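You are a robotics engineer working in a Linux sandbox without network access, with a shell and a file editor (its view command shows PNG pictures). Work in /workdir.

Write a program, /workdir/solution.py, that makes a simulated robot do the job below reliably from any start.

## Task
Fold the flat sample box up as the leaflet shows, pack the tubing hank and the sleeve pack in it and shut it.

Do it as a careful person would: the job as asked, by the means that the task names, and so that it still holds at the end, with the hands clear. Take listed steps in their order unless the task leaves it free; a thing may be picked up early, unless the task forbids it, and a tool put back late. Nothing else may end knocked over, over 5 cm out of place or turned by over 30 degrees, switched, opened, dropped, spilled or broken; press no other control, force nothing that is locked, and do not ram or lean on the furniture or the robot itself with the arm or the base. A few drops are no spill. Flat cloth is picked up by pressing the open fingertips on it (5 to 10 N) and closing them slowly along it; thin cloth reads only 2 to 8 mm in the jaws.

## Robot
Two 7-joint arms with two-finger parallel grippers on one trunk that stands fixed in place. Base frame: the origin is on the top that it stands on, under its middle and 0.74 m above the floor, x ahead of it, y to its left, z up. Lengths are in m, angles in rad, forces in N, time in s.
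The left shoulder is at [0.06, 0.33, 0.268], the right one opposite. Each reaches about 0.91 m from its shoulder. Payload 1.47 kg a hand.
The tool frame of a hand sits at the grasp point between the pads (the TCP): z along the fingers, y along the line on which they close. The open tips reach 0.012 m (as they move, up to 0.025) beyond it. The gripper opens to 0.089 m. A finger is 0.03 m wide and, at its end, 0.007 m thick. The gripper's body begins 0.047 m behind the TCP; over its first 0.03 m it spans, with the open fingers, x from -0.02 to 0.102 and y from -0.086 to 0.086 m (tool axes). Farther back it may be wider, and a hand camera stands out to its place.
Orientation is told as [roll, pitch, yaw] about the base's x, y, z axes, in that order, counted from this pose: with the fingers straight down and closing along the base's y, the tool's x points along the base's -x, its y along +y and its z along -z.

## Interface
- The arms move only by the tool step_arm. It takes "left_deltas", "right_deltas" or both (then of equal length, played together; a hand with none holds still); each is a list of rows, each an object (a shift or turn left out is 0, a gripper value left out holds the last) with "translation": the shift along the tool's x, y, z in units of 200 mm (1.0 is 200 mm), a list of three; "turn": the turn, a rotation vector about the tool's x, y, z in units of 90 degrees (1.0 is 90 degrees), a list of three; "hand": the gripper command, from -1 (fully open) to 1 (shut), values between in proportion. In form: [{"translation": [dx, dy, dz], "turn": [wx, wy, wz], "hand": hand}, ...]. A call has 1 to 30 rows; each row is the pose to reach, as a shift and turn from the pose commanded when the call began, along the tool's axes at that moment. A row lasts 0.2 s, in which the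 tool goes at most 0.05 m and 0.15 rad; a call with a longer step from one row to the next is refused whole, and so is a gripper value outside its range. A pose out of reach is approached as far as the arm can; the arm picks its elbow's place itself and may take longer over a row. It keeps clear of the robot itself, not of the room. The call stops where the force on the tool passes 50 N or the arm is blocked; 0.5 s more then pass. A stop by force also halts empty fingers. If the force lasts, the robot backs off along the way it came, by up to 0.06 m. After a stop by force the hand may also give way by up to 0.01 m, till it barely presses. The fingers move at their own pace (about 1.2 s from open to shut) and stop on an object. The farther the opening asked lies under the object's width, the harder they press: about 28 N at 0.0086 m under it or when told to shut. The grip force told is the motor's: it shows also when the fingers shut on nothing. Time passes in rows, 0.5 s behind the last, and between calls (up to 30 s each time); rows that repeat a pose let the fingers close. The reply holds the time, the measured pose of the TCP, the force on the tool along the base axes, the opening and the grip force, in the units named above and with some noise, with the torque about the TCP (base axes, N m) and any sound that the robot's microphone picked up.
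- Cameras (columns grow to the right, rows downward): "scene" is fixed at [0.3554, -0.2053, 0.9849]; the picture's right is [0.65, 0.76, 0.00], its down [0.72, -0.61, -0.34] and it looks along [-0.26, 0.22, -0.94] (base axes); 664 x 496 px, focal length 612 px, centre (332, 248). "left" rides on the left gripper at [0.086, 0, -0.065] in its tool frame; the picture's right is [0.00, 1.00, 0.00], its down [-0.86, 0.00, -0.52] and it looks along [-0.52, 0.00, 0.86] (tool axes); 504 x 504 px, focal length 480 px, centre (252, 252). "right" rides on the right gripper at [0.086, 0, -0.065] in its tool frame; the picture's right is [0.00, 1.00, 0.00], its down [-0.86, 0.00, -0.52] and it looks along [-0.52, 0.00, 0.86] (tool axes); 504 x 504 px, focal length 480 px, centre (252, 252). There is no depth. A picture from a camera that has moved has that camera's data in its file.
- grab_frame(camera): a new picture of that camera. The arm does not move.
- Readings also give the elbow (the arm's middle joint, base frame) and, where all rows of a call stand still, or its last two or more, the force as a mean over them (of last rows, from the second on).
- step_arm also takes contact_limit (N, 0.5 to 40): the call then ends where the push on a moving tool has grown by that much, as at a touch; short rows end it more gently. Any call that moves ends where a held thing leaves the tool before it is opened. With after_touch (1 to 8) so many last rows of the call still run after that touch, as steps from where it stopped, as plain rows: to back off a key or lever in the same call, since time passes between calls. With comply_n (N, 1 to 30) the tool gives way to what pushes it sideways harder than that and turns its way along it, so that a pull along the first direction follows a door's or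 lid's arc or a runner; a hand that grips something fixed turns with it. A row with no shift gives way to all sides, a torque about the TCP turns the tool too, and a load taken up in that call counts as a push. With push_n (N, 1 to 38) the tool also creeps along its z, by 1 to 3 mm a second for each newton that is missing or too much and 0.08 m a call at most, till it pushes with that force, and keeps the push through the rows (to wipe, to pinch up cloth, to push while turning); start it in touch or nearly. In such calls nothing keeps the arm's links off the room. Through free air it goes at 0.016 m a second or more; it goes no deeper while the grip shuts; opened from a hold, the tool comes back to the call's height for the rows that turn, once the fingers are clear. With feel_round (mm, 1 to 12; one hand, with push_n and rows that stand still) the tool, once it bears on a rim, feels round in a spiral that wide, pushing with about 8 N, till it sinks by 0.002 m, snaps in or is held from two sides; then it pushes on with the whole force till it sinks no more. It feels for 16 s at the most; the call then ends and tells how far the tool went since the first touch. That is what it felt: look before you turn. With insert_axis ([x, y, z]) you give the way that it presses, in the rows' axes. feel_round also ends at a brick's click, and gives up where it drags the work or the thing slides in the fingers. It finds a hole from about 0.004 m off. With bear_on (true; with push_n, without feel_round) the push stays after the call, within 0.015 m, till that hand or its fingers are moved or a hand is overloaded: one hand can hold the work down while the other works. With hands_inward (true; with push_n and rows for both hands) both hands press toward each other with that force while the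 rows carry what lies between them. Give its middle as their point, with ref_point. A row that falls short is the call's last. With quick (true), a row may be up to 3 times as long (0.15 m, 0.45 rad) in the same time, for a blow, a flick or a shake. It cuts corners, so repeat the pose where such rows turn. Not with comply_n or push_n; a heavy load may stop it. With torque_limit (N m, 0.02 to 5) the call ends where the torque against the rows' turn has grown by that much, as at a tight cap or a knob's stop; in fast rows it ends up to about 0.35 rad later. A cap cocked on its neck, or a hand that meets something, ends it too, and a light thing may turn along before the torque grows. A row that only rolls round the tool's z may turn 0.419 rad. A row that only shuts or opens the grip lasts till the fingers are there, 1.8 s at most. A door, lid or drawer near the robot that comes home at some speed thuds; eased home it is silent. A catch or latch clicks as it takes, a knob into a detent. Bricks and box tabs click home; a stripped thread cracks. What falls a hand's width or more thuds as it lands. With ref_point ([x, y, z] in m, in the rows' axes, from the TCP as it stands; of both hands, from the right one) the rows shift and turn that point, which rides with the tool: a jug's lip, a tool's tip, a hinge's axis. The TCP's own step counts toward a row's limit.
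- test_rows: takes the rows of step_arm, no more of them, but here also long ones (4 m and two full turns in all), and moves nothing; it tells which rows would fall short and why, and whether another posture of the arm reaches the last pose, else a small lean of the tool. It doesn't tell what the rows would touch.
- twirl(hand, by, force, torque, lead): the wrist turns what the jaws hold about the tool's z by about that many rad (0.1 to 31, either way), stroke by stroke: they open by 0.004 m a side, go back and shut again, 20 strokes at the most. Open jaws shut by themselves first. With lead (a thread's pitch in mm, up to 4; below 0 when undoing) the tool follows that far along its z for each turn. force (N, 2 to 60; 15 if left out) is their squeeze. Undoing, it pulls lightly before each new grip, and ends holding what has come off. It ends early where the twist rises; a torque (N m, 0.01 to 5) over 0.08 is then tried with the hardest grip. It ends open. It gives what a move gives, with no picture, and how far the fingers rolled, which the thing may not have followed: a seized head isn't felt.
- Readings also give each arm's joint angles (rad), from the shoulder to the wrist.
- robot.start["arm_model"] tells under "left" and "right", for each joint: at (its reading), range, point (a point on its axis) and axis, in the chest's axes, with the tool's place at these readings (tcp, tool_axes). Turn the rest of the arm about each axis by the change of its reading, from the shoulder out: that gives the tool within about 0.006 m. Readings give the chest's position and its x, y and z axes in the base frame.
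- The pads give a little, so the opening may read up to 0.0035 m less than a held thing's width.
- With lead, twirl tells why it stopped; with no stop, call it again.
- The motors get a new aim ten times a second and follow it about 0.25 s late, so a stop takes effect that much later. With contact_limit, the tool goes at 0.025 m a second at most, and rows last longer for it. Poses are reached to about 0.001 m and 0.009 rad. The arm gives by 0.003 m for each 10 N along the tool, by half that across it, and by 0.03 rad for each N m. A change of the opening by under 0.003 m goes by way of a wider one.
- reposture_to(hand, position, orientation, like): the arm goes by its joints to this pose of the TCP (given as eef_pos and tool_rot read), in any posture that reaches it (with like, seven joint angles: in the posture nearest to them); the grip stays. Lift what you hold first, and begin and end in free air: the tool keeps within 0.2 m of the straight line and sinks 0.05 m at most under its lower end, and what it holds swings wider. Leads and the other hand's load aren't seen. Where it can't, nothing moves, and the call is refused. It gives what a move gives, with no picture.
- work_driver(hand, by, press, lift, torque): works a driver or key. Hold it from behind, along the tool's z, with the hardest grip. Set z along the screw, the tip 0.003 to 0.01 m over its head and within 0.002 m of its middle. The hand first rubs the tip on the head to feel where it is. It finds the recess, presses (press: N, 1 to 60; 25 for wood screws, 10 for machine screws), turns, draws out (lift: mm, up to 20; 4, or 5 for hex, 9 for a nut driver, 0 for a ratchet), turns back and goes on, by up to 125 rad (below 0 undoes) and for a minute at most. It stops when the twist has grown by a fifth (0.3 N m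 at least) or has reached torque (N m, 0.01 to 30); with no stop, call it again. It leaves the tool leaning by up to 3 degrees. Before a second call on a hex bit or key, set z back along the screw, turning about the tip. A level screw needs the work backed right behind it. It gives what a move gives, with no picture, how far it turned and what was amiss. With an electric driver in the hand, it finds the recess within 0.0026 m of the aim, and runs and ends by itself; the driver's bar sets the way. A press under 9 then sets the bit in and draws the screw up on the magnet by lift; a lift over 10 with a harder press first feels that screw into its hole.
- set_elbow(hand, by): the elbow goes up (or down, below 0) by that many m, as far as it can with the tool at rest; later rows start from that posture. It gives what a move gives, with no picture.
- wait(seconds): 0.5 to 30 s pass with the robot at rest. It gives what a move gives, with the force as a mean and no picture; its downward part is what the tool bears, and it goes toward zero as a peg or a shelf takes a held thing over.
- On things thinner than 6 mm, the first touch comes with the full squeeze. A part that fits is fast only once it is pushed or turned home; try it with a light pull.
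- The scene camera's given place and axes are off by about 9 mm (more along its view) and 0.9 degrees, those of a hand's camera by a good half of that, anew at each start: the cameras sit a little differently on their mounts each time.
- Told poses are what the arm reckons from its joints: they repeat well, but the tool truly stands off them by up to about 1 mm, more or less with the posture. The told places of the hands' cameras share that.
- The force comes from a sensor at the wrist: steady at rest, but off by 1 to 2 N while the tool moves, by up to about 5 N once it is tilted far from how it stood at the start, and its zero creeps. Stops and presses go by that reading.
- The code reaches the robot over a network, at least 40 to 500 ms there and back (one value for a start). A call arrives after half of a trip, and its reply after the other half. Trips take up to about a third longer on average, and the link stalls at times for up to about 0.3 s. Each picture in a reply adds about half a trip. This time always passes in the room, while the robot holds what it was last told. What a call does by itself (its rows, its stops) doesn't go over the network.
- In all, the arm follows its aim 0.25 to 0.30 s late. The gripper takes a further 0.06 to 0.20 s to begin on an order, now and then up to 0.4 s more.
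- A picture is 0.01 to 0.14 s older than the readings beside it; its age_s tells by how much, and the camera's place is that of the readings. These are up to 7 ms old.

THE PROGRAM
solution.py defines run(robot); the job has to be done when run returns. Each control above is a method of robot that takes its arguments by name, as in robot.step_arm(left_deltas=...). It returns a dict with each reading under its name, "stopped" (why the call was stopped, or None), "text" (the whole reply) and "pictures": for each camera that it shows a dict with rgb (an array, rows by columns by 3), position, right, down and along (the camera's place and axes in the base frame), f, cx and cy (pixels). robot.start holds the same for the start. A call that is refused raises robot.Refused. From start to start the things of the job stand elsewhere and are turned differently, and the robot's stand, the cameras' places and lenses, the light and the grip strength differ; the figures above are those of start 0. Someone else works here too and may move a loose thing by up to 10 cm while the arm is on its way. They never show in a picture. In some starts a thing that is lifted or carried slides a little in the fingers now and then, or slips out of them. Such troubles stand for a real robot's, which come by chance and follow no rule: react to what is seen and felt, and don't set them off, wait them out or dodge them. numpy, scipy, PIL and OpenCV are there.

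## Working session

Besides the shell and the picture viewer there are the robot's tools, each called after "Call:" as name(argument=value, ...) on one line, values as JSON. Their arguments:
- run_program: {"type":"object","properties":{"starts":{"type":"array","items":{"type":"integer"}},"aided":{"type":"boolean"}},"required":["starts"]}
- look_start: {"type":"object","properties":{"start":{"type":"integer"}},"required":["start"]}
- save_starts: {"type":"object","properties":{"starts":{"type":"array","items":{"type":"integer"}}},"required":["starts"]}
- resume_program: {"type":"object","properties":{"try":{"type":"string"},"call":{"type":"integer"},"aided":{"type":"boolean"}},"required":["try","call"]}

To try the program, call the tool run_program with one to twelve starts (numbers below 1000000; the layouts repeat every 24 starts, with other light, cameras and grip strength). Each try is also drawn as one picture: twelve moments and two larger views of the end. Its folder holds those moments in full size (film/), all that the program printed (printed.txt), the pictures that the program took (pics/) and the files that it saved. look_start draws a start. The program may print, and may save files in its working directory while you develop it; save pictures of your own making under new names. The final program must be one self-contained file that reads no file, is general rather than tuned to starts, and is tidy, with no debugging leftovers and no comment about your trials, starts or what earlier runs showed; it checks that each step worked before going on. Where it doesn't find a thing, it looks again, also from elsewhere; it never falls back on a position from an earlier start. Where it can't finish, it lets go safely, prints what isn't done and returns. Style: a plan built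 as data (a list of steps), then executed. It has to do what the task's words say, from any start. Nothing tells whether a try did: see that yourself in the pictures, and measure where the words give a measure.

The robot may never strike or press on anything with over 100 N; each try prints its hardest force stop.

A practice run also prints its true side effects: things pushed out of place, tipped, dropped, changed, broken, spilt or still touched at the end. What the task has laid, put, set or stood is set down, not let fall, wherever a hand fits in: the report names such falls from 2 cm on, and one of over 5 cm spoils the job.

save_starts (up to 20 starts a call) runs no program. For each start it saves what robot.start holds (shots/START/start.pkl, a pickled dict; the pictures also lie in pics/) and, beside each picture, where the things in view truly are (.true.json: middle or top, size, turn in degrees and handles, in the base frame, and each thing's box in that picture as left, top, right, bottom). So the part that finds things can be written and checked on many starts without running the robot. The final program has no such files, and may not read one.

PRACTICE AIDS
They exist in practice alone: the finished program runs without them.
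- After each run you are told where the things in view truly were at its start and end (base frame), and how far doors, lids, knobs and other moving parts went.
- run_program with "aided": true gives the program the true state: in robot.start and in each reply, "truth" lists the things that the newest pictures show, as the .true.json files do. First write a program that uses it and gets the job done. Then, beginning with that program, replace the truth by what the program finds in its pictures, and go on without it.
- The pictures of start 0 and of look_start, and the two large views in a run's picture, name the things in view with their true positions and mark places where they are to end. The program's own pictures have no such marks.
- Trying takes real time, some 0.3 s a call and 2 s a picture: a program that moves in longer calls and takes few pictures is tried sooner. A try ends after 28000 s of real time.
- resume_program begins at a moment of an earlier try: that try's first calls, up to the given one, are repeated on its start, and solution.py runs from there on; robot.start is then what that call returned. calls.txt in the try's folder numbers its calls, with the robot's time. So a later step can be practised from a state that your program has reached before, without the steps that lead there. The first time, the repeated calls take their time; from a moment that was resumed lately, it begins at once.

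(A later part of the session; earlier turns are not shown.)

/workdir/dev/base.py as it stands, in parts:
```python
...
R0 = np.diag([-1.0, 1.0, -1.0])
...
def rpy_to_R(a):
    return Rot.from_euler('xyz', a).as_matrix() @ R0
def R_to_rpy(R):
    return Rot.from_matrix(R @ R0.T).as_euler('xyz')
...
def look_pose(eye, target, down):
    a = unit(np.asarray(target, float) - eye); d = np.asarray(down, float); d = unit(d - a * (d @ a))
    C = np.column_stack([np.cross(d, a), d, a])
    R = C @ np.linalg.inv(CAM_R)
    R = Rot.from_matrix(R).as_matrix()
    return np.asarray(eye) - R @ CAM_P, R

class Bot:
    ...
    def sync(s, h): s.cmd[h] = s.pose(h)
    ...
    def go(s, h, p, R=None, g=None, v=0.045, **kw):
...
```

Call:
run_program(starts=[0], aided=true)

```text
start 0: the program ran to its end; ended at 9 s after 8 calls; force stops 0; side effects: none; picture: runs/003_start0/film.png
truly, at the start (base frame, m): flat sample box middle [0.168, -0.045, 0.002], turned 58.0 degrees; tubing hank middle [0.191, -0.287, 0.009], turned -128.0 degrees; flat sample box inside top [0.166, -0.044, 0.003], turned 58.0 degrees; sleeve pack middle [0.202, 0.204, 0.013], turned 30.0 degrees; flat sample box right front ear middle [0.293, -0.005, 0.002], turned to -0.0 degrees (shut 90.0, open 0.0); flat sample box right side middle [0.221, 0.041, 0.002], turned to 0.0 degrees (shut 90.0, open 0.0); flat sample box inner wall middle [0.277, -0.114, 0.002], turned to 0.0 degrees (shut 90.0, open 0.0); flat sample box wall top middle [0.258, -0.102, 0.002], turned to -0.0 degrees (shut 90.0, open 0.0); flat sample box front wall middle [0.239, -0.09, 0.002], turned to -0.0 degrees (shut 90.0, open 0.0); flat sample box left front ear middle [0.186, -0.176, 0.002], turned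 to -0.0 degrees (shut 90.0, open 0.0); flat sample box right back ear middle [0.15, 0.084, 0.002], turned to 0.0 degrees (shut 90.0, open 0.0); flat sample box back wall middle [0.096, -0.001, 0.002], turned to -0.0 degrees (shut 90.0, open 0.0)
truly, at the end (base frame, m): flat sample box middle [0.168, -0.045, 0.002], turned 58.0 degrees; tubing hank middle [0.191, -0.287, 0.009], turned -128.0 degrees; flat sample box inside top [0.166, -0.044, 0.003], turned 58.0 degrees; sleeve pack middle [0.202, 0.204, 0.013], turned 30.0 degrees; flat sample box left lid wing middle [-0.021, -0.036, 0.002], turned to 0.0 degrees (shut 90.0, open 0.0); leaflet middle [-0.203, -0.003, 0.133], turned 94.0 degrees; flat sample box back wall middle [0.096, -0.001, 0.002], turned to -0.0 degrees (shut 90.0, open 0.0); flat sample box lid middle [0.03, 0.04, 0.002], turned to -0.0 degrees (shut 90.0, open 0.0); flat sample box lid flap middle [-0.033, 0.079, 0.002], turned to 0.0 degrees (shut 90.0, open 0.0); flat sample box right lid wing middle [0.076, 0.119, 0.002], turned to 0.0 degrees (shut 90.0, open 0.0); flat sample box front wall middle [0.239, -0.09, 0.002], turned to -0.0 degrees (shut 90.0, open 0.0); flat sample box right back ear middle [0.15, 0.084, 0.002], turned to 0.0 degrees (shut 90.0, open 0.0); flat sample box wall top middle [0.258, -0.102, 0.002], turned to -0.0 degrees (shut 90.0, open 0.0); flat sample box right side middle [0.221, 0.041, 0.002], turned to 0.0 degrees (shut 90.0, open 0.0); flat sample box inner wall middle [0.277, -0.114, 0.002], turned to 0.0 degrees (shut 90.0, open 0.0); yellow probe sleeve middle [0.252, 0.449, 0.007], turned -90.0 degrees
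truly, parts that move: flat sample box right front ear turns from 90 (shut) to 0 (open) degrees: -0 at the start, -0 to -0 on the way, -0 at the end; flat sample box right side turns from 90 (shut) to 0 (open) degrees: 0 at the start, 0 to 0 on the way, 0 at the end; flat sample box inner wall turns from 90 (shut) to 0 (open) degrees: 0 at the start, 0 to 0 on the way, 0 at the end; flat sample box wall top turns from 90 (shut) to 0 (open) degrees: -0 at the start, -0 to -0 on the way, -0 at the end; flat sample box front wall turns from 90 (shut) to 0 (open) degrees: -0 at the start, -0 to -0 on the way, -0 at the end; flat sample box left front ear turns from 90 (shut) to 0 (open) degrees: -0 at the start, -0 to -0 on the way, -0 at the end; flat sample box right back ear turns from 90 (shut) to 0 (open) degrees: 0 at the start, 0 to 0 on the way, 0 at the end; flat sample box back wall turns from 90 (shut) to 0 (open) degrees: -0 at the start, -0 to -0 on the way, -0 at the end
 the tool's z of", 'chest position', 'chest axes', 'truth', 'pictures']) dict_keys([])
[ 0.05809638 -0.12        0.27174502] [0.         1.53526152 0.        ]
time: 4.4
left_eef_pos: [0.3502, 0.2998, 0.3299]
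left_tool_rot: [0.002, -0.001, 0.002]
left_force: [0.1, -0.3, -0.2]
left_wrist_torque: [0.04, 0.01, 0.0]
left_finger_gap: 0.0887
left_grip_force: 0.0
left_joint angles: [0.401, -0.658, -0.208, 2.311, -0.127, 1.48, -2.892]
left_elbow: [-0.0629, 0.3941, 0.531]
right_eef_pos: [0.0574, -0.1202, 0.2715]
right_tool_rot: [-0.101, 1.539, -0.101]
right_force: [-0.8, -4.4, -0.2]
right_wrist_torque: [0.01, 0.04, -0.66]
right_finger_gap: 0.0887
right_grip_force: 0.1
right_joint angles: [2.136, -1.215, -1.484, 2.66, 0.234, 1.499, -1.84]
right_elbow: [0.251, -0.5321, 0.3739]
chest position: [-0.0001, -0.0001, 0.2679]
chest axes: [[1.0, 0.0001, 0.0], [-0.0001, 1.0, 0.0], [0.0, 0.0, 1.0]]
[-0.02864253 -0.15855958  0.21766944] [3.14159265 1.51628184 2.97644398]
time: 6.4
left_eef_pos: [0.3503, 0.2997, 0.3298]
left_tool_rot: [0.002, 0.0, 0.002]
left_force: [0.2, -0.3, 0.0]
left_wrist_torque: [0.04, 0.04, 0.01]
left_finger_gap: 0.0887
left_grip_force: 0.2
left_joint angles: [0.401, -0.658, -0.208, 2.311, -0.127, 1.48, -2.892]
left_elbow: [-0.0629, 0.3941, 0.531]
right_eef_pos: [-0.0288, -0.1589, 0.2177]
right_tool_rot: [-3.092, 1.516, 3.024]
right_force: [-1.2, -4.4, -0.1]
right_wrist_torque: [-0.05, 0.05, -0.68]
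right_finger_gap: 0.0887
right_grip_force: 0.1
right_joint angles: [1.293, -0.29, -0.723, 2.99, 0.77, 1.765, -2.745]
right_elbow: [0.0808, -0.3839, 0.5601]
chest position: [-0.0001, -0.0001, 0.2679]
chest axes: [[1.0, 0.0, 0.0], [0.0, 1.0, 0.0], [0.0, 0.0, 1.0]]
[-0.02365012 -0.12204373  0.16336075] [-5.62050406e-15  1.56089671e+00 -1.24354995e-01]
time: 8.7
left_eef_pos: [0.3503, 0.2997, 0.3299]
left_tool_rot: [0.0, -0.001, 0.002]
left_force: [0.0, -0.3, -0.1]
left_wrist_torque: [0.05, 0.0, 0.01]
left_finger_gap: 0.0887
left_grip_force: 0.0
left_joint angles: [0.401, -0.658, -0.208, 2.311, -0.127, 1.48, -2.892]
left_elbow: [-0.0629, 0.3941, 0.531]
right_eef_pos: [-0.0233, -0.1214, 0.1637]
right_tool_rot: [-0.221, 1.564, -0.342]
right_force: [-1.2, -4.3, -0.1]
right_wrist_torque: [0.01, 0.04, -0.65]
right_finger_gap: 0.0887
right_grip_force: 0.0
right_joint angles: [2.182, -1.229, -1.899, 2.932, -0.038, 1.094, -2.019]
right_elbow: [0.262, -0.5321, 0.3501]
chest position: [-0.0001, -0.0001, 0.2679]
chest axes: [[1.0, 0.0, 0.0], [0.0, 1.0, 0.0], [0.0, 0.0, 1.0]]
```

```bash
cd /workdir; ls -R runs/003_start0; cat runs/003_start0/calls.txt; head -c 2500 runs/003_start0/printed.txt; cat > dev/mont.py <<'EOF'
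import sys
from PIL import Image
out=sys.argv[1]; cols=int(sys.argv[2]); sc=float(sys.argv[3])
ims=[Image.open(f).convert('RGB') for f in sys.argv[4:]]
ims=[i.resize((int(i.width*sc),int(i.height*sc)),Image.LANCZOS) for i in ims]
w=max(i.width for i in ims);h=max(i.height for i in ims)
W=Image.new('RGB',(w*cols,h*((len(ims)+cols-1)//cols)))
for k,i in enumerate(ims): W.paste(i,((k%cols)*w,(k//cols)*h))
W.save(out)
EOF
python3 dev/mont.py pics/a.png 2 1.6 runs/003_start0/pics/*.png
```

```text
runs/003_start0:
calls.txt
film
film.png
pics
printed.txt
solution.py

runs/003_start0/film:
00_0s.png
01_0s.png
02_6s.png
03_6s.png
04_6s.png
05_6s.png
06_9s.png
07_9s.png
08_9s.png
09_9s.png
10_9s.png
11_9s.png

runs/003_start0/pics:
000_left.json
000_left.png
000_right.json
000_right.png
000_scene.json
000_scene.png
003_right.json
003_right.png
006_right.json
006_right.png
008_right.json
008_right.png
009_scene.json
009_scene.png
1 2.6 s step_arm
2 4.4 s reposture_to
3 4.5 s grab_frame
4 6.4 s reposture_to
5 6.5 s grab_frame
6 8.7 s reposture_to
7 8.8 s grab_frame
8 9.0 s grab_frame
['Refused', 'start']
left err [ 0.0003 -0.0002 -0.0001] 0.002 [0.1, -0.4, 0.1] [0.401, -0.658, -0.208, 2.311, -0.127, 1.48, -2.892]
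time: 2.6
left_eef_pos: [0.3503, 0.2998, 0.3299]
left_tool_rot: [0.002, 0.0, 0.002]
left_force: [0.1, -0.4, 0.1]
left_wrist_torque: [0.06, 0.01, 0.0]
left_finger_gap: 0.0887
left_grip_force: 0.2
left_joint angles: [0.401, -0.658, -0.208, 2.311, -0.127, 1.48, -2.892]
left_elbow: [-0.0629, 0.3941, 0.531]
right_eef_pos: [0.3943, -0.2432, 0.3417]
right_tool_rot: [0.0, -0.004, -0.002]
right_force: [-0.1, 0.2, 0.1]
right_wrist_torque: [-0.02, -0.01, 0.0]
right_finger_gap: 0.0887
right_grip_force: 0.1
right_joint angles: [1.326, -0.698, -0.738, 2.122, -0.45, 1.573, -2.424]
right_elbow: [0.056, -0.4921, 0.5179]
left joints allow a turn about the tool's z of: [1.571, -6.283]
chest position: [-0.0001, -0.0001, 0.2679]
chest axes: [[1.0, 0.0, 0.0], [0.0, 1.0, 0.0], [0.0, 0.0, 1.0]]
dict_keys(['stopped', 'text', 'time', 'left_eef_pos', 'left_tool_rot', 'left_force', 'left_wrist_torque', 'left_finger_gap', 'left_grip_force', 'left_joint angles', 'left_elbow', 'right_eef_pos', 'right_tool_rot', 'right_force', 'right_wrist_torque', 'right_finger_gap', 'right_grip_force', 'right_joint angles', 'right_elbow', "left joints allow a turn about the tool's z of", 'chest position', 'chest axes', 'truth', 'pictures']) dict_keys([])
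[ 0.05809638 -0.12        0.27174502] [0.         1.53526152 0.        ]
time: 4.4
left_eef_pos: [0.3502, 0.2998, 0.3299]
left_tool_rot: [0.002, -0.001, 0.002]
left_force: [0.1, -0.3, -0.2]
left_wrist_torque: [0.04, 0.01, 0.0]
left_finger_gap: 0.0887
left_grip_force: 0.0
left_joint angles: [0.401, -0.658, -0.208, 2.311, -0.127, 1.48, -2.892]
left_elbow: [-0.0629, 0.3941, 0.531]
right_eef_pos: [0.0574, -0.1202, 0.2715]
right_tool_rot: [-0.101, 1.539, -0.101]
right_force: [-0.8, -4.4, -0.2]
right_wrist_torque: [0.01, 0.04, -0.66]
right_finger_gap: 0.0887
right_grip_force: 0.1
right_joint angles: [2.136, -1.215, -1.484, 2.66, 0.234, 1.499, -1.84]
right_elbow: [0.251, -0.5321, 0.3739]
chest position: [-0.0001, -0.0001, 0.2679]
chest axes: [[1.0, 0.0001, 0.0], [-0.0001, 1.0, 0.0], [0.0, 0.0, 1.0]]
[-0.02864253 -0.15855958  0.21766944] [3.14159265 1.51628184 2.97644398]
time: 6.4
left_eef_pos: [0.3503, 0.2997, 0.3298]
left_tool_rot: [0.002, 0.0, 0.002]
left_force: [0.2, -0.3, 0.0]
left_wrist_torque: [0.04, 0.04, 0.01]
left_finger_gap: 0.0887
left_grip_force: 0.2
left_joint angles: [0.401, -0.658, -0.208, 2.311, -0.127, 1.48, -2.
```

View /workdir/pics/a.png

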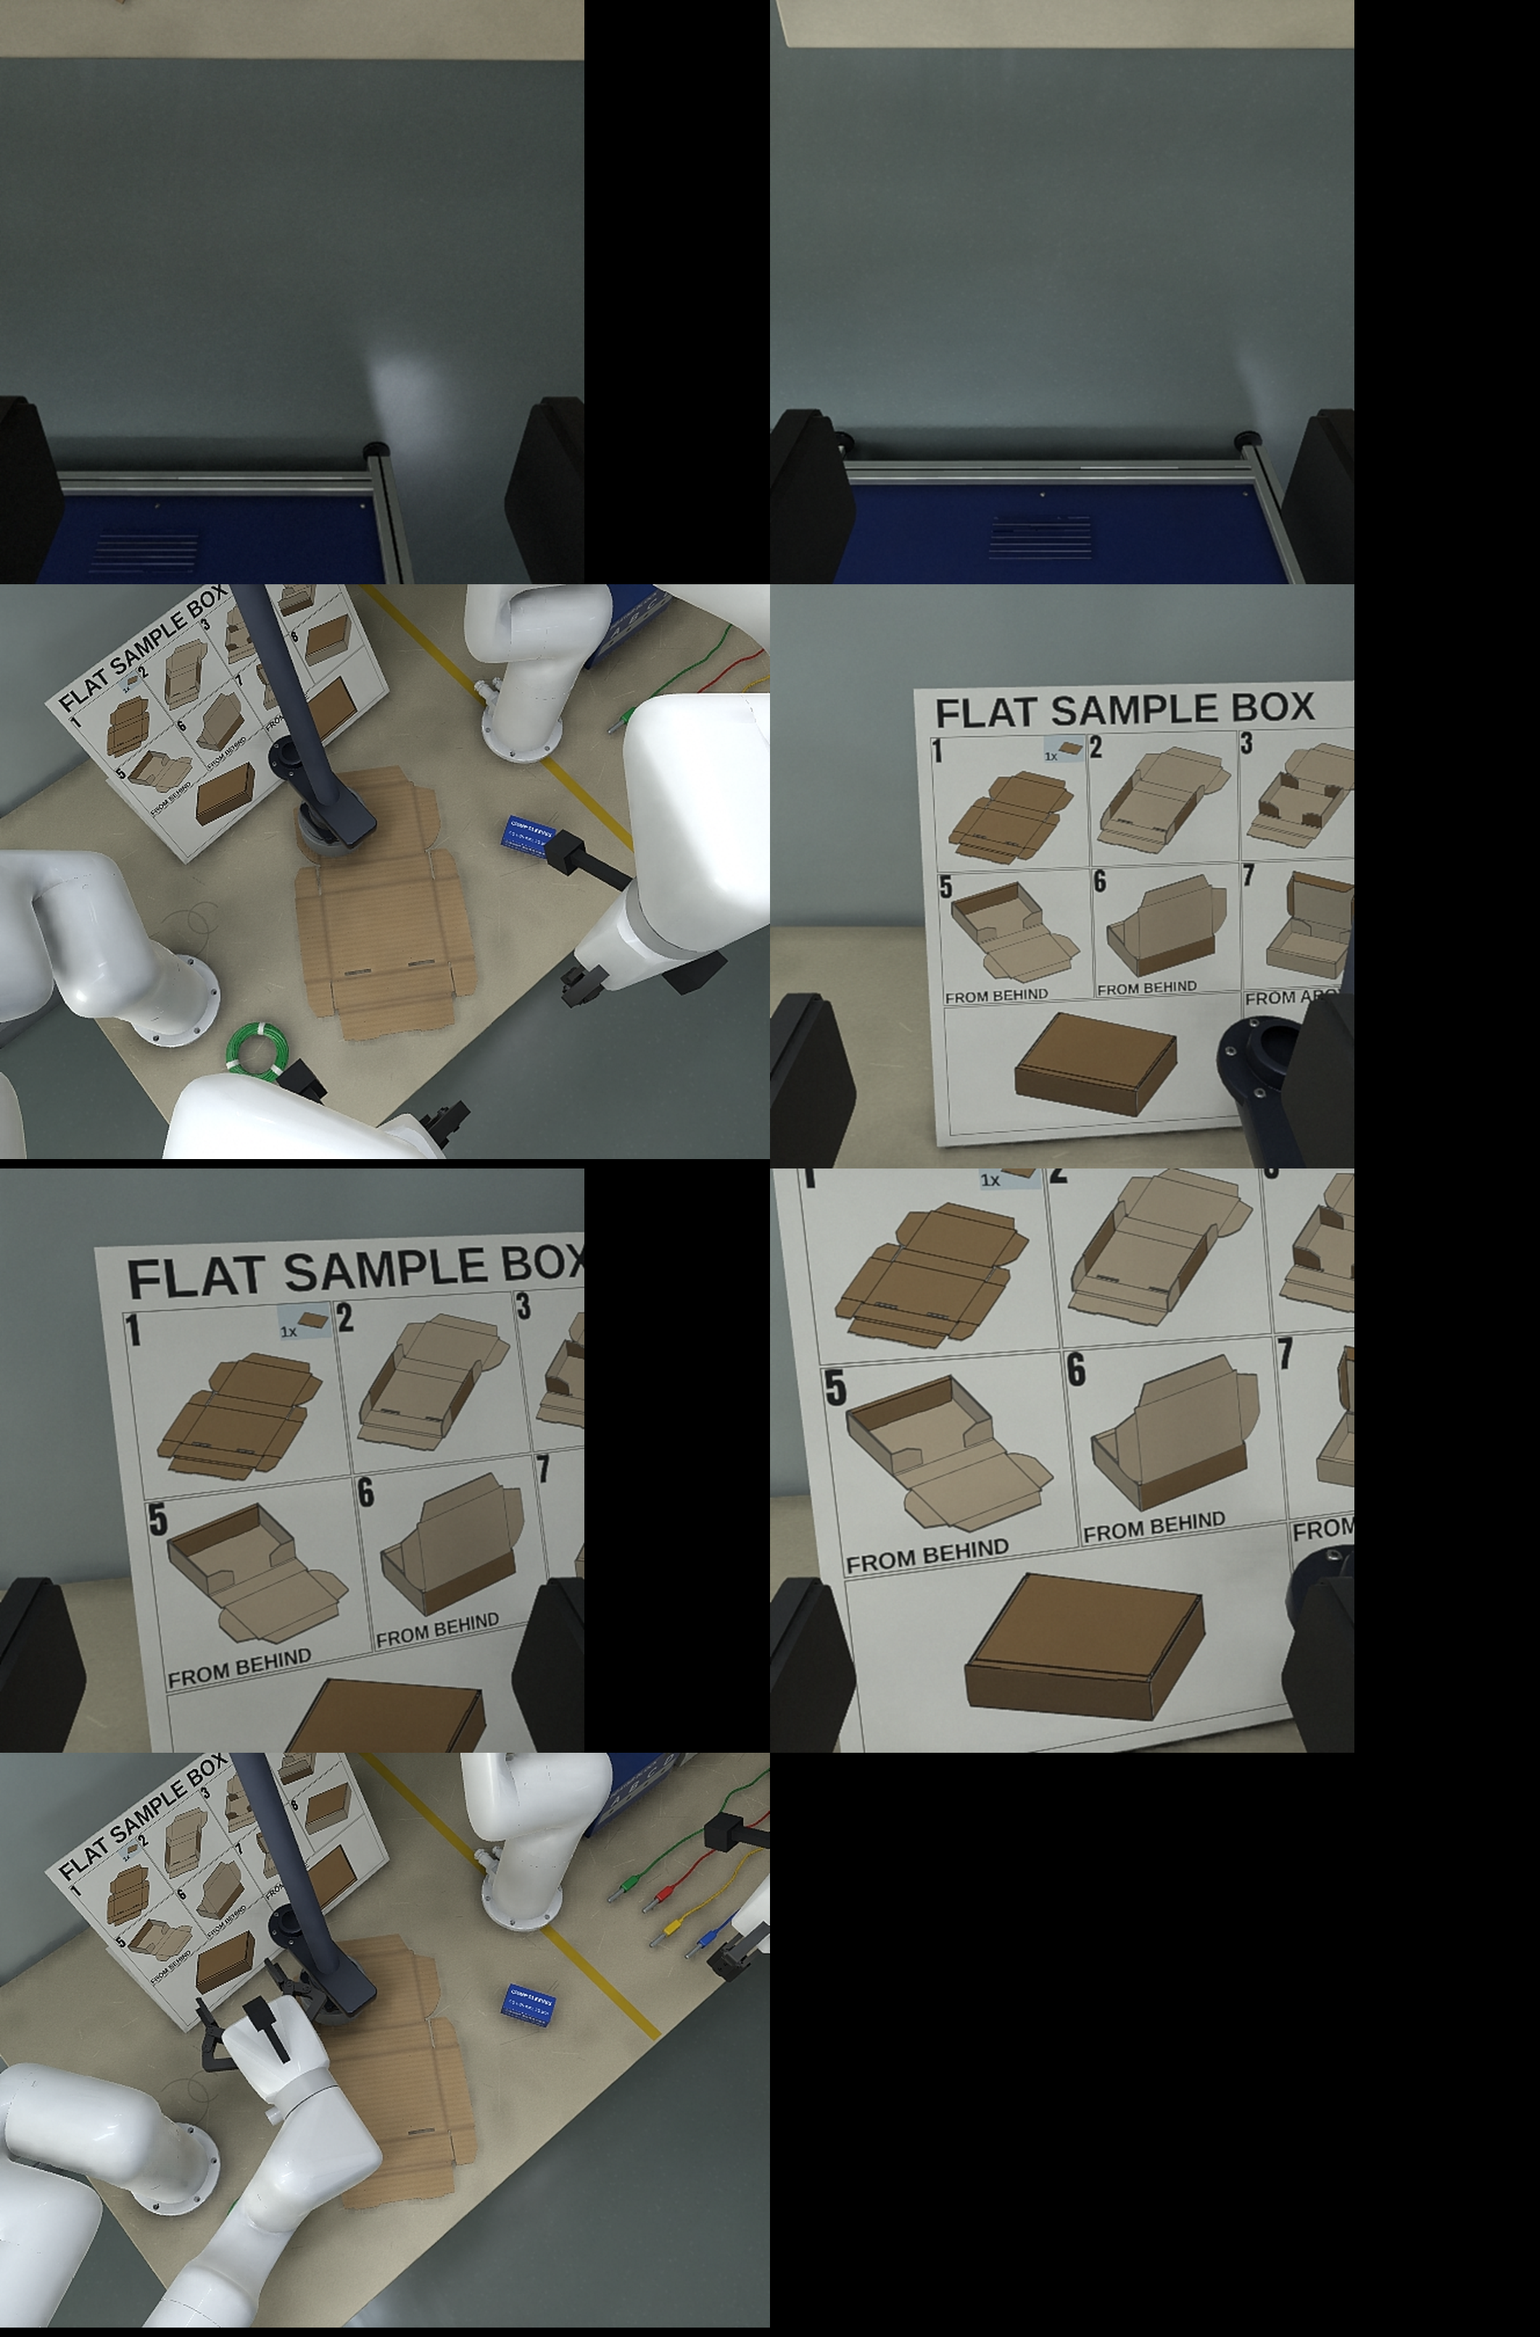

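```bash
cd /workdir; cat > dev/e2.py <<'EOF'
def rp(b, h, p, R):
    try:
        b.last = b.r.reposture_to(hand=h, position=list(map(float,p)), orientation=list(map(float,R_to_rpy(R)))); b.sync(h)
        return True
    except b.r.Refused as e:
        print('refused', e); return False
def run(robot):
    b = Bot(robot)
    T = {t['name']: t for t in robot.start['truth']}
    c = np.array(T['flat sample box']['centre']); a = math.radians(T['flat sample box']['yaw'])
    X = np.array([math.cos(a), math.sin(a), 0]); Y = np.array([-X[1], X[0], 0])
    # leaflet
    b.go('left', [0.3, 0.15, 0.3])
    for eye, tg in [([0.04, 0.14, 0.30], [-0.2, 0.08, 0.17])]:
        rp(b, 'left', *look_pose(np.array(eye), tg, [0, 0, -1])); robot.grab_frame(camera='left')
    for dx, dy, hh in [(0, 0.0, 0.36), (0.05, -0.06, 0.2), (-0.05, -0.06, 0.2), (-0.05, 0.06, 0.2), (0.05, 0.06, 0.2), (0, 0.15, 0.26)]:
        tg = c + X * dx + Y * dy
        rp(b, 'left', *look_pose(tg + [0, 0, hh], tg, -Y)); r = robot.grab_frame(camera='left')
        json.dump(r['truth'], open('truth%d.json' % int(r['time']*10), 'w'))
    # fingers
    rp(b, 'left', [0.3, 0.05, 0.15], R0)
    b.go('left', [0.3, 0.05, 0.15], g=1); b.go('left', [0.3, 0.05, 0.15], g=1)
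    rp(b, 'right', [0.35, -0.3, 0.25], R0)
    rp(b, 'right', *look_pose(np.array([0.3, -0.17, 0.17]), [0.3, 0.05, 0.17], [0, 0, -1])); robot.grab_frame(camera='right')
    rp(b, 'left', [0.3, 0.05, 0.15], rpy_to_R([0,0,-math.pi/2]));  robot.grab_frame(camera='right')
    b.go('left', [0.3, 0.05, 0.15], g=0); robot.grab_frame(camera='right')
    b.go('left', [0.3, 0.05, 0.15], g=-1); robot.grab_frame(camera='right')
    print(b.last['text'])
EOF
cat dev/base.py dev/e2.py > solution.py
```

```text
(no output)
```

Call:
run_program(starts=[13], aided=true)

```text
start 13: the program crashed; ended at 8 s after 5 calls; force stops 0; side effects: none; picture: runs/004_start13/film.png
truly, at the start (base frame, m): flat sample box middle [0.25, -0.114, 0.002], turned 101.0 degrees; tubing hank middle [0.22, -0.376, 0.009], turned -145.0 degrees; flat sample box inside top [0.248, -0.114, 0.003], turned 101.0 degrees; sleeve pack middle [0.188, 0.091, 0.013], turned -36.0 degrees; flat sample box inner wall middle [0.377, -0.09, 0.002], turned to 0.0 degrees (shut 90.0, open 0.0); flat sample box wall top middle [0.355, -0.094, 0.002], turned to -0.0 degrees (shut 90.0, open 0.0); flat sample box right front ear middle [0.315, 0.001, 0.002], turned to -0.0 degrees (shut 90.0, open 0.0); flat sample box front wall middle [0.332, -0.099, 0.002], turned to -0.0 degrees (shut 90.0, open 0.0); flat sample box left front ear middle [0.352, -0.198, 0.002], turned to -0.0 degrees (shut 90.0, open 0.0); flat sample box right side middle [0.232, -0.015, 0.002], turned to 0.0 degrees (shut 90.0, open 0.0); flat sample box left side middle [0.269, -0.213, 0.002], turned to 0.0 degrees (shut 90.0, open 0.0); flat sample box right back ear middle [0.15, -0.03, 0.002], turned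 to 0.0 degrees (shut 90.0, open 0.0); flat sample box back wall middle [0.168, -0.129, 0.002], turned to -0.0 degrees (shut 90.0, open 0.0)
truly, at the end (base frame, m): flat sample box middle [0.25, -0.114, 0.002], turned 101.0 degrees; tubing hank middle [0.22, -0.376, 0.009], turned -145.0 degrees; flat sample box inside top [0.248, -0.114, 0.003], turned 101.0 degrees; sleeve pack middle [0.188, 0.091, 0.013], turned -36.0 degrees; flat sample box front wall middle [0.332, -0.099, 0.002], turned to -0.0 degrees (shut 90.0, open 0.0); flat sample box wall top middle [0.355, -0.094, 0.002], turned to -0.0 degrees (shut 90.0, open 0.0); flat sample box inner wall middle [0.377, -0.09, 0.002], turned to 0.0 degrees (shut 90.0, open 0.0); flat sample box right side middle [0.232, -0.015, 0.002], turned to 0.0 degrees (shut 90.0, open 0.0); flat sample box left side middle [0.269, -0.213, 0.002], turned to 0.0 degrees (shut 90.0, open 0.0); flat sample box right front ear middle [0.315, 0.001, 0.002], turned to -0.0 degrees (shut 90.0, open 0.0); flat sample box left front ear middle [0.352, -0.198, 0.002], turned to -0.0 degrees (shut 90.0, open 0.0); flat sample box back wall middle [0.168, -0.129, 0.002], turned to -0.0 degrees (shut 90.0, open 0.0); flat sample box right back ear middle [0.15, -0.03, 0.002], turned to 0.0 degrees (shut 90.0, open 0.0); flat sample box left back ear middle [0.187, -0.228, 0.002], turned to 0.0 degrees (shut 90.0, open 0.0); flat sample box lid middle [0.091, -0.144, 0.002], turned to -0.0 degrees (shut 90.0, open 0.0); flat sample box right lid wing middle [0.071, -0.054, 0.002], turned to 0.0 degrees (shut 90.0, open 0.0)
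truly, parts that move: flat sample box inner wall turns from 90 (shut) to 0 (open) degrees: 0 at the start, 0 to 0 on the way, 0 at the end; flat sample box wall top turns from 90 (shut) to 0 (open) degrees: -0 at the start, -0 to -0 on the way, -0 at the end; flat sample box right front ear turns from 90 (shut) to 0 (open) degrees: -0 at the start, -0 to -0 on the way, -0 at the end; flat sample box front wall turns from 90 (shut) to 0 (open) degrees: -0 at the start, -0 to -0 on the way, -0 at the end; flat sample box left front ear turns from 90 (shut) to 0 (open) degrees: -0 at the start, -0 to -0 on the way, -0 at the end; flat sample box right side turns from 90 (shut) to 0 (open) degrees: 0 at the start, 0 to 0 on the way, 0 at the end; flat sample box left side turns from 90 (shut) to 0 (open) degrees: 0 at the start, 0 to 0 on the way, 0 at the end; flat sample box right back ear turns from 90 (shut) to 0 (open) degrees: 0 at the start, 0 to 0 on the way, 0 at the end
left err [-0.0003  0.0004 -0.0003] 0.003 [0.2, 0.1, -0.2] [0.415, -0.632, 0.171, 2.386, 0.103, 1.381, -2.608]
Traceback (most recent call last):
  File "solution.py", line 72, in run
    json.dump(r['truth'], open('truth%d.json' % int(r['time']*10), 'w'))
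                                                    ~^^^^^^^^
KeyError: 'time'
```

```bash
cd /workdir; sed -i "s/json.dump(r\['truth'\], open('truth%d.json' % int(r\['time'\]\*10), 'w'))/json.dump(r['truth'], open('truth%d.json' % int(b.last['time']*10), 'w'))/" dev/e2.py; cat dev/base.py dev/e2.py > solution.py
```

```text
(no output)
```

Call:
run_program(starts=[13], aided=true)

```text
start 13: the program ran to its end; ended at 36 s after 27 calls; force stops 0; side effects: none; picture: runs/005_start13/film.png
truly, at the start (base frame, m): flat sample box middle [0.25, -0.114, 0.002], turned 101.0 degrees; tubing hank middle [0.22, -0.376, 0.009], turned -145.0 degrees; flat sample box inside top [0.248, -0.114, 0.003], turned 101.0 degrees; sleeve pack middle [0.188, 0.091, 0.013], turned -36.0 degrees; flat sample box inner wall middle [0.377, -0.09, 0.002], turned to 0.0 degrees (shut 90.0, open 0.0); flat sample box wall top middle [0.355, -0.094, 0.002], turned to -0.0 degrees (shut 90.0, open 0.0); flat sample box right front ear middle [0.315, 0.001, 0.002], turned to -0.0 degrees (shut 90.0, open 0.0); flat sample box front wall middle [0.332, -0.099, 0.002], turned to -0.0 degrees (shut 90.0, open 0.0); flat sample box left front ear middle [0.352, -0.198, 0.002], turned to -0.0 degrees (shut 90.0, open 0.0); flat sample box right side middle [0.232, -0.015, 0.002], turned to 0.0 degrees (shut 90.0, open 0.0); flat sample box left side middle [0.269, -0.213, 0.002], turned to 0.0 degrees (shut 90.0, open 0.0); flat sample box right back ear middle [0.15, -0.03, 0.002], turned to 0.0 degrees (shut 90.0, open 0.0); flat sample box back wall middle [0.168, -0.129, 0.002], turned to -0.0 degrees (shut 90.0, open 0.0)
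truly, at the end (base frame, m): flat sample box middle [0.25, -0.114, 0.002], turned 101.0 degrees; tubing hank middle [0.22, -0.376, 0.009], turned -145.0 degrees; flat sample box inside top [0.248, -0.114, 0.003], turned 101.0 degrees; flat sample box right front ear middle [0.315, 0.001, 0.002], turned to -0.0 degrees (shut 90.0, open 0.0); flat sample box right side middle [0.232, -0.015, 0.002], turned to 0.0 degrees (shut 90.0, open 0.0); flat sample box front wall middle [0.332, -0.099, 0.002], turned to -0.0 degrees (shut 90.0, open 0.0); flat sample box wall top middle [0.355, -0.094, 0.002], turned to -0.0 degrees (shut 90.0, open 0.0); flat sample box inner wall middle [0.377, -0.09, 0.002], turned to 0.0 degrees (shut 90.0, open 0.0); flat sample box right back ear middle [0.15, -0.03, 0.002], turned to 0.0 degrees (shut 90.0, open 0.0); flat sample box back wall middle [0.168, -0.129, 0.002], turned to -0.0 degrees (shut 90.0, open 0.0); flat sample box left front ear middle [0.352, -0.198, 0.002], turned to -0.0 degrees (shut 90.0, open 0.0); flat sample box left side middle [0.269, -0.213, 0.002], turned to 0.0 degrees (shut 90.0, open 0.0); flat sample box right lid wing middle [0.071, -0.054, 0.002], turned to 0.0 degrees (shut 90.0, open 0.0); flat sample box left back ear middle [0.187, -0.228, 0.002], turned to 0.0 degrees (shut 90.0, open 0.0); flat sample box lid middle [0.091, -0.144, 0.002], turned to -0.0 degrees (shut 90.0, open 0.0); flat sample box left lid wing middle [0.105, -0.234, 0.002], turned to 0.0 degrees (shut 90.0, open 0.0)
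truly, parts that move: flat sample box inner wall turns from 90 (shut) to 0 (open) degrees: 0 at the start, 0 to 0 on the way, 0 at the end; flat sample box wall top turns from 90 (shut) to 0 (open) degrees: -0 at the start, -0 to -0 on the way, -0 at the end; flat sample box right front ear turns from 90 (shut) to 0 (open) degrees: -0 at the start, -0 to -0 on the way, -0 at the end; flat sample box front wall turns from 90 (shut) to 0 (open) degrees: -0 at the start, -0 to -0 on the way, -0 at the end; flat sample box left front ear turns from 90 (shut) to 0 (open) degrees: -0 at the start, -0 to -0 on the way, -0 at the end; flat sample box right side turns from 90 (shut) to 0 (open) degrees: 0 at the start, 0 to 0 on the way, 0 at the end; flat sample box left side turns from 90 (shut) to 0 (open) degrees: 0 at the start, 0 to 0 on the way, 0 at the end; flat sample box right back ear turns from 90 (shut) to 0 (open) degrees: 0 at the start, 0 to 0 on the way, 0 at the end
left err [-0.0001 -0.0004 -0.0002] 0.005 [0.0, 0.0, 0.3] [0.415, -0.634, 0.171, 2.386, 0.105, 1.377, -2.608]
left err [-0.0009 -0.0012  0.001 ] 0.001 [-0.3, 0.1, -0.2] [0.586, -0.239, 0.274, 2.52, 0.089, 0.852, -2.346]
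left err [-0.0008 -0.0009  0.0008] 0.001 [-0.4, 0.1, -0.4] [0.586, -0.239, 0.274, 2.52, 0.089, 0.852, -2.347]
refused it found no way there; nothing moved
left err [-0.0009  0.0002  0.0005] 0.003 [-0.2, 0.1, -0.4] [-0.588, -1.016, 1.26, 2.44, 0.984, 1.33, 1.665]
left err [-0.0009  0.0002  0.0004] 0.003 [-0.3, 0.1, -0.2] [-0.588, -1.016, 1.262, 2.44, 0.984, 1.328, 1.665]
time: 35.5
left_eef_pos: [0.2991, 0.0502, 0.1504]
left_tool_rot: [0.003, 0.0, -1.573]
left_force: [-0.3, 0.1, -0.2]
left_mean force: [-0.24, -0.05, -0.28]
left_wrist_torque: [0.0, -0.04, 0.0]
left_finger_gap: 0.0887
left_grip_force: 0.2
left_joint angles: [-0.588, -1.016, 1.262, 2.44, 0.984, 1.328, 1.665]
left_elbow: [-0.1121, 0.1549, 0.4361]
right_eef_pos: [0.3496, -0.3004, 0.2497]
right_tool_rot: [0.0, -0.002, 0.0]
right_force: [0.1, -0.1, 0.0]
right_mean force: [0.17, -0.22, 0.15]
right_wrist_torque: [0.01, 0.02, 0.0]
right_finger_gap: 0.0887
right_grip_force: 0.1
right_joint angles: [-1.073, -1.079, 0.813, 2.484, 0.695, 1.566, 2.529]
right_elbow: [-0.0221, -0.1, 0.4381]
left joints allow a turn about the tool's z of: [5.411, -0.698]
chest position: [0.0001, 0.0001, 0.2681]
chest axes: [[1.0, 0.0, 0.0], [0.0, 1.0, 0.0], [0.0, 0.0, 1.0]]
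```

```bash
cd /workdir; ls runs/005_start13 runs/005_start13/pics | grep -v json | tr '\n' ' '; cat > dev/ortho.py <<'EOF'
import json,numpy as np,cv2,math,glob
def load(f):
    c=json.load(open(f[:-4]+'.json')); c={k:np.array(v) for k,v in c.items()}; c['rgb']=cv2.imread(f)[:,:,::-1].copy(); return c
def proj(c,P):
    d=P-c['position']; z=d@c['along']
    return np.stack([c['cx']+c['f']*(d@c['right'])/z, c['cy']+c['f']*(d@c['down'])/z],-1)
def ortho(c,o,yaw,xr,yr,res,z=0.003):
    X=np.array([math.cos(yaw),math.sin(yaw),0]);Y=np.array([-X[1],X[0],0])
    xs=np.arange(xr[0],xr[1],res);ys=np.arange(yr[1],yr[0],-res)
    P=np.array([o[0],o[1],z])+xs[None,:,None]*X+ys[:,None,None]*Y
    uv=proj(c,P).astype(np.float32)
    return cv2.remap(c['rgb'],uv[...,0]-0.5,uv[...,1]-0.5,cv2.INTER_CUBIC)
EOF
python3 - <<'EOF'
import sys; sys.path.insert(0,'dev')
from ortho import *
fs=sorted(glob.glob('runs/005_start13/pics/*left.png'))
print(fs)
import subprocess
subprocess.run(['python3','dev/mont.py','pics/a.png','3','1']+fs[1:]+sorted(glob.glob('runs/005_start13/pics/*right.png'))[1:2])
EOF
```

```text
runs/005_start13: calls.txt film film.png pics printed.txt solution.py  runs/005_start13/pics: 000_left.png 000_right.png 000_scene.png 003_left.png 006_left.png 008_left.png 010_left.png 013_left.png 015_left.png 017_left.png 025_right.png 028_right.png 030_right.png 032_right.png ['runs/005_start13/pics/000_left.png', 'runs/005_start13/pics/003_left.png', 'runs/005_start13/pics/006_left.png', 'runs/005_start13/pics/008_left.png', 'runs/005_start13/pics/010_left.png', 'runs/005_start13/pics/013_left.png', 'runs/005_start13/pics/015_left.png', 'runs/005_start13/pics/017_left.png']
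```

View /workdir/pics/a.png

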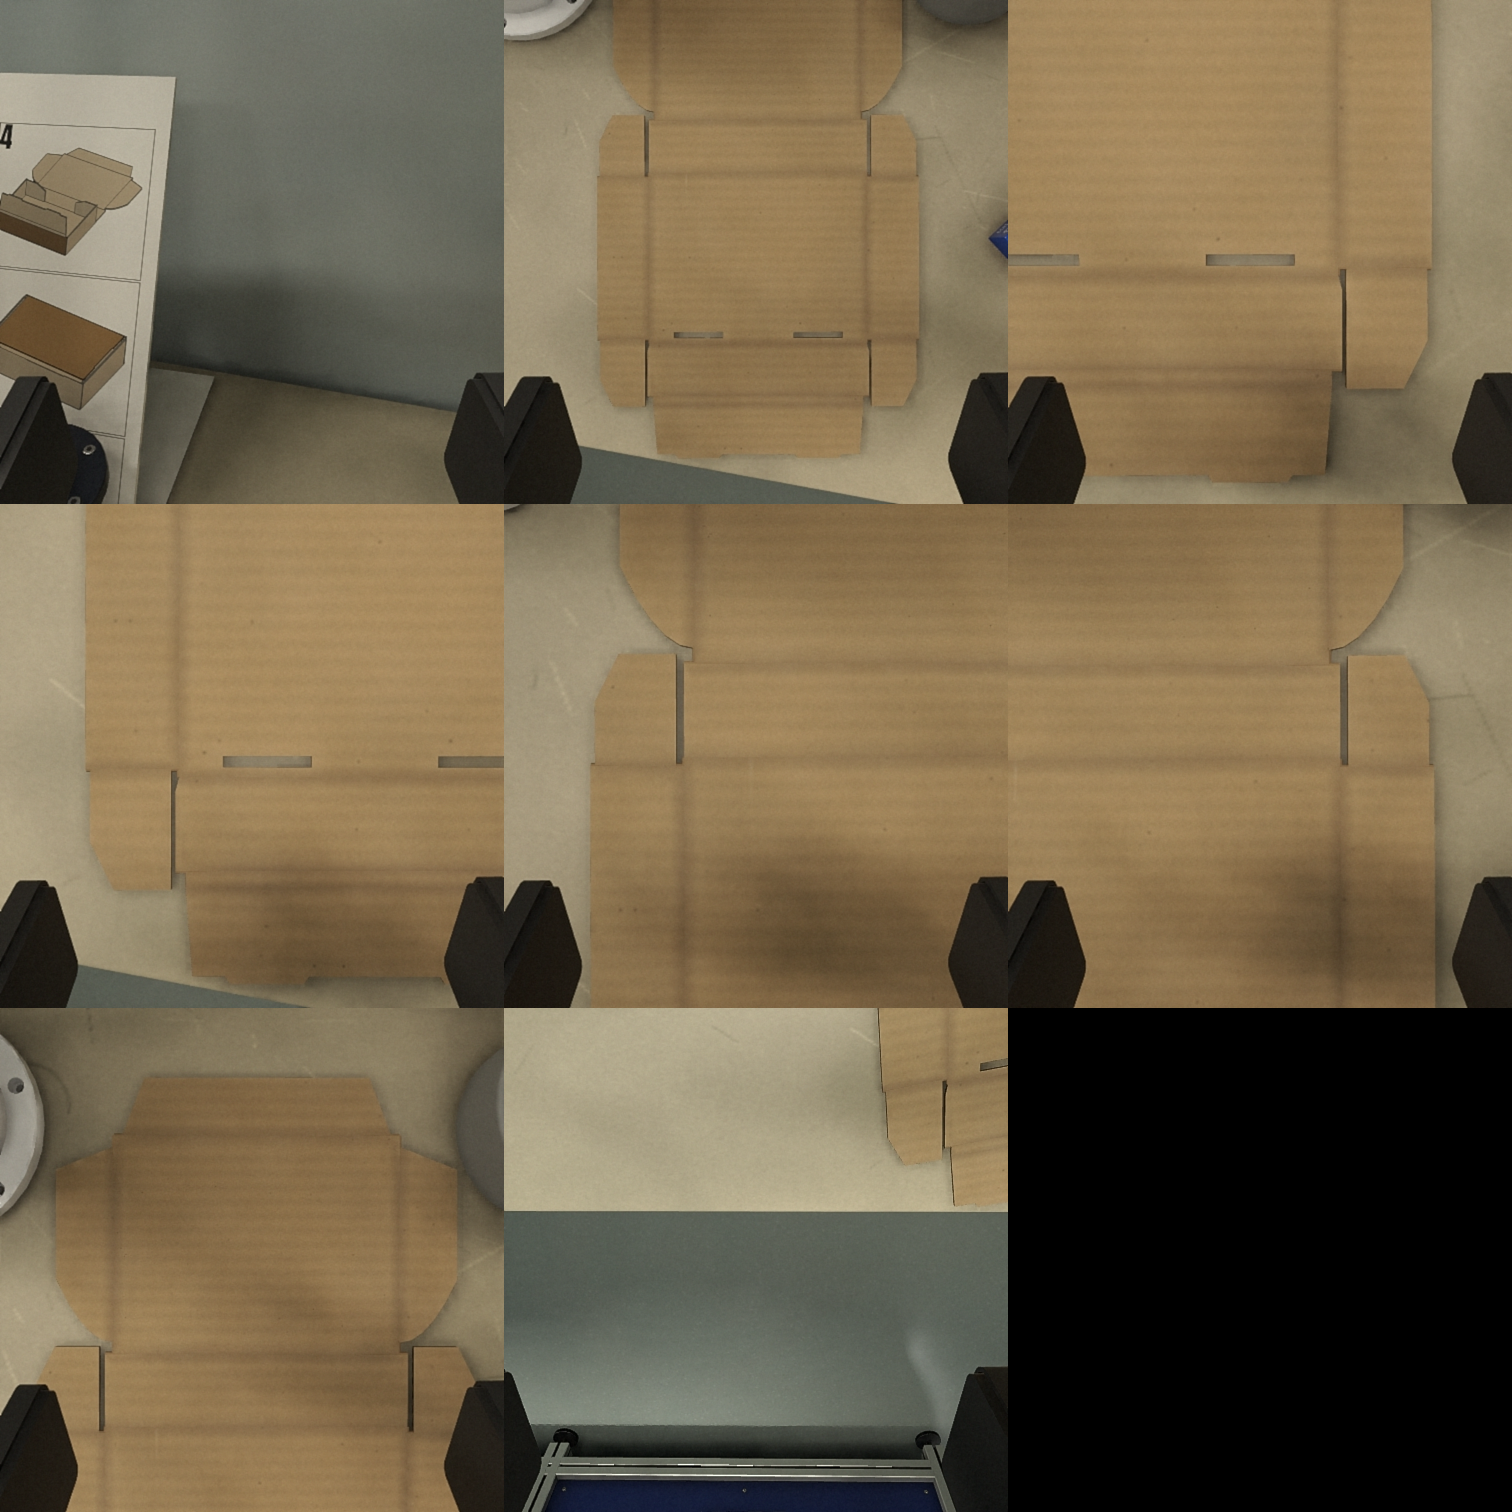

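```bash
cd /workdir; python3 - <<'EOF'
import sys; sys.path.insert(0,'dev')
from ortho import *
from collections import defaultdict
D=defaultdict(list)
for s in range(24):
    T={t['name']:t for t in json.load(open(f'shots/{s}/pics/000_scene.true.json'))['things']}
    b=T['flat sample box']; c=np.array(b['centre'][:2]); a=math.radians(b['yaw'])
    M=np.array([[math.cos(a),math.sin(a)],[-math.sin(a),math.cos(a)]])
    for n,t in T.items():
        if 'pivot' in t:
            D[n].append(np.r_[M@(np.array(t['pivot'][:2])-c),M@(np.array(t['centre'][:2])-c),M@np.array(t['axis'][:2])/1000, M@(np.array(t.get('handles',[t['centre']])[0][:2])-c)]*1000)
        if 'top' in t: D[n].append(np.r_[M@(np.array(t['top'][:2])-c)]*1000)
for n,v in D.items(): print(n[16:],len(v),np.round(np.mean(v,0),1))
fs=sorted(glob.glob('runs/005_start13/pics/*left.png'))
o=(0.25,-0.114);yaw=math.radians(100.7)
A=ortho(load(fs[2]),o,yaw,(-0.13,0.13),(-0.16,0.11),0.00025)
B=ortho(load(fs[7]),o,yaw,(-0.13,0.13),(0.06,0.27),0.00025)
for im,y1,n in((A,0.11,'a'),(B,0.27,'b')):
    im=im.copy()
    for x in range(-120,130,20):
        u=int((x+130)*4); cv2.line(im,(u,0),(u,im.shape[0]),(0,0,255),1); cv2.putText(im,str(x),(u,12),0,0.4,(0,0,0))
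    for y in range(-160,280,20):
        v=int((y1*1000-y)*4); cv2.line(im,(0,v),(im.shape[1],v),(0,0,255),1); cv2.putText(im,str(y),(0,v),0,0.4,(0,0,0))
    cv2.imwrite(f'pics/{n}.png',im[:,:,::-1])
EOF
```

```text
inside 24 [-0.1  1.5]
right front ear 21 [ 101.7  -60.9  100.7  -85.1   -1.     0.    96.7 -103.3]
right side 23 [ 81.4  -0.2 101.2  -0.2  -0.   -1.  101.2  -0.2]
inner wall 22 [ 0.000e+00 -1.101e+02  0.000e+00 -1.294e+02 -1.000e+00  0.000e+00
  1.000e-01 -1.405e+02]
wall top 22 [-1.000e-01 -1.032e+02 -1.000e-01 -1.069e+02 -1.000e+00  0.000e+00
 -1.000e-01 -1.069e+02]
front wall 22 [  0.  -64.2  -0.1 -84.   -1.    0.   -0.1 -84. ]
left front ear 22 [-101.8  -60.9 -101.   -85.    -1.     0.   -92.8 -103.3]
right back ear 14 [101.9  60.5 100.9  82.9   1.   -0.   96.8  98.9]
back wall 14 [-0.1 64.   0.  83.8  1.  -0.   0.  83.8]
left side 17 [-8.15e+01 -2.00e-01 -1.01e+02 -1.00e-01  0.00e+00  1.00e+00 -1.01e+02
 -1.00e-01]
left back ear 12 [-101.7   60.6 -100.8   82.9    1.    -0.   -92.6   99.1]
right lid wing 5 [ 77.1 161.9  91.5 164.6  -0.   -1.  100.4 173. ]
lid 4 [  0.2 102.9   0.2 162.3   1.   -0.    0.2 162.3]
lid flap 2 [  1.2 221.1   1.9 236.2   1.   -0.    1.8 244.2]
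left lid wing 2 [-76.  163.1 -90.1 164.9   0.    1.  -98.8 173.7]
```

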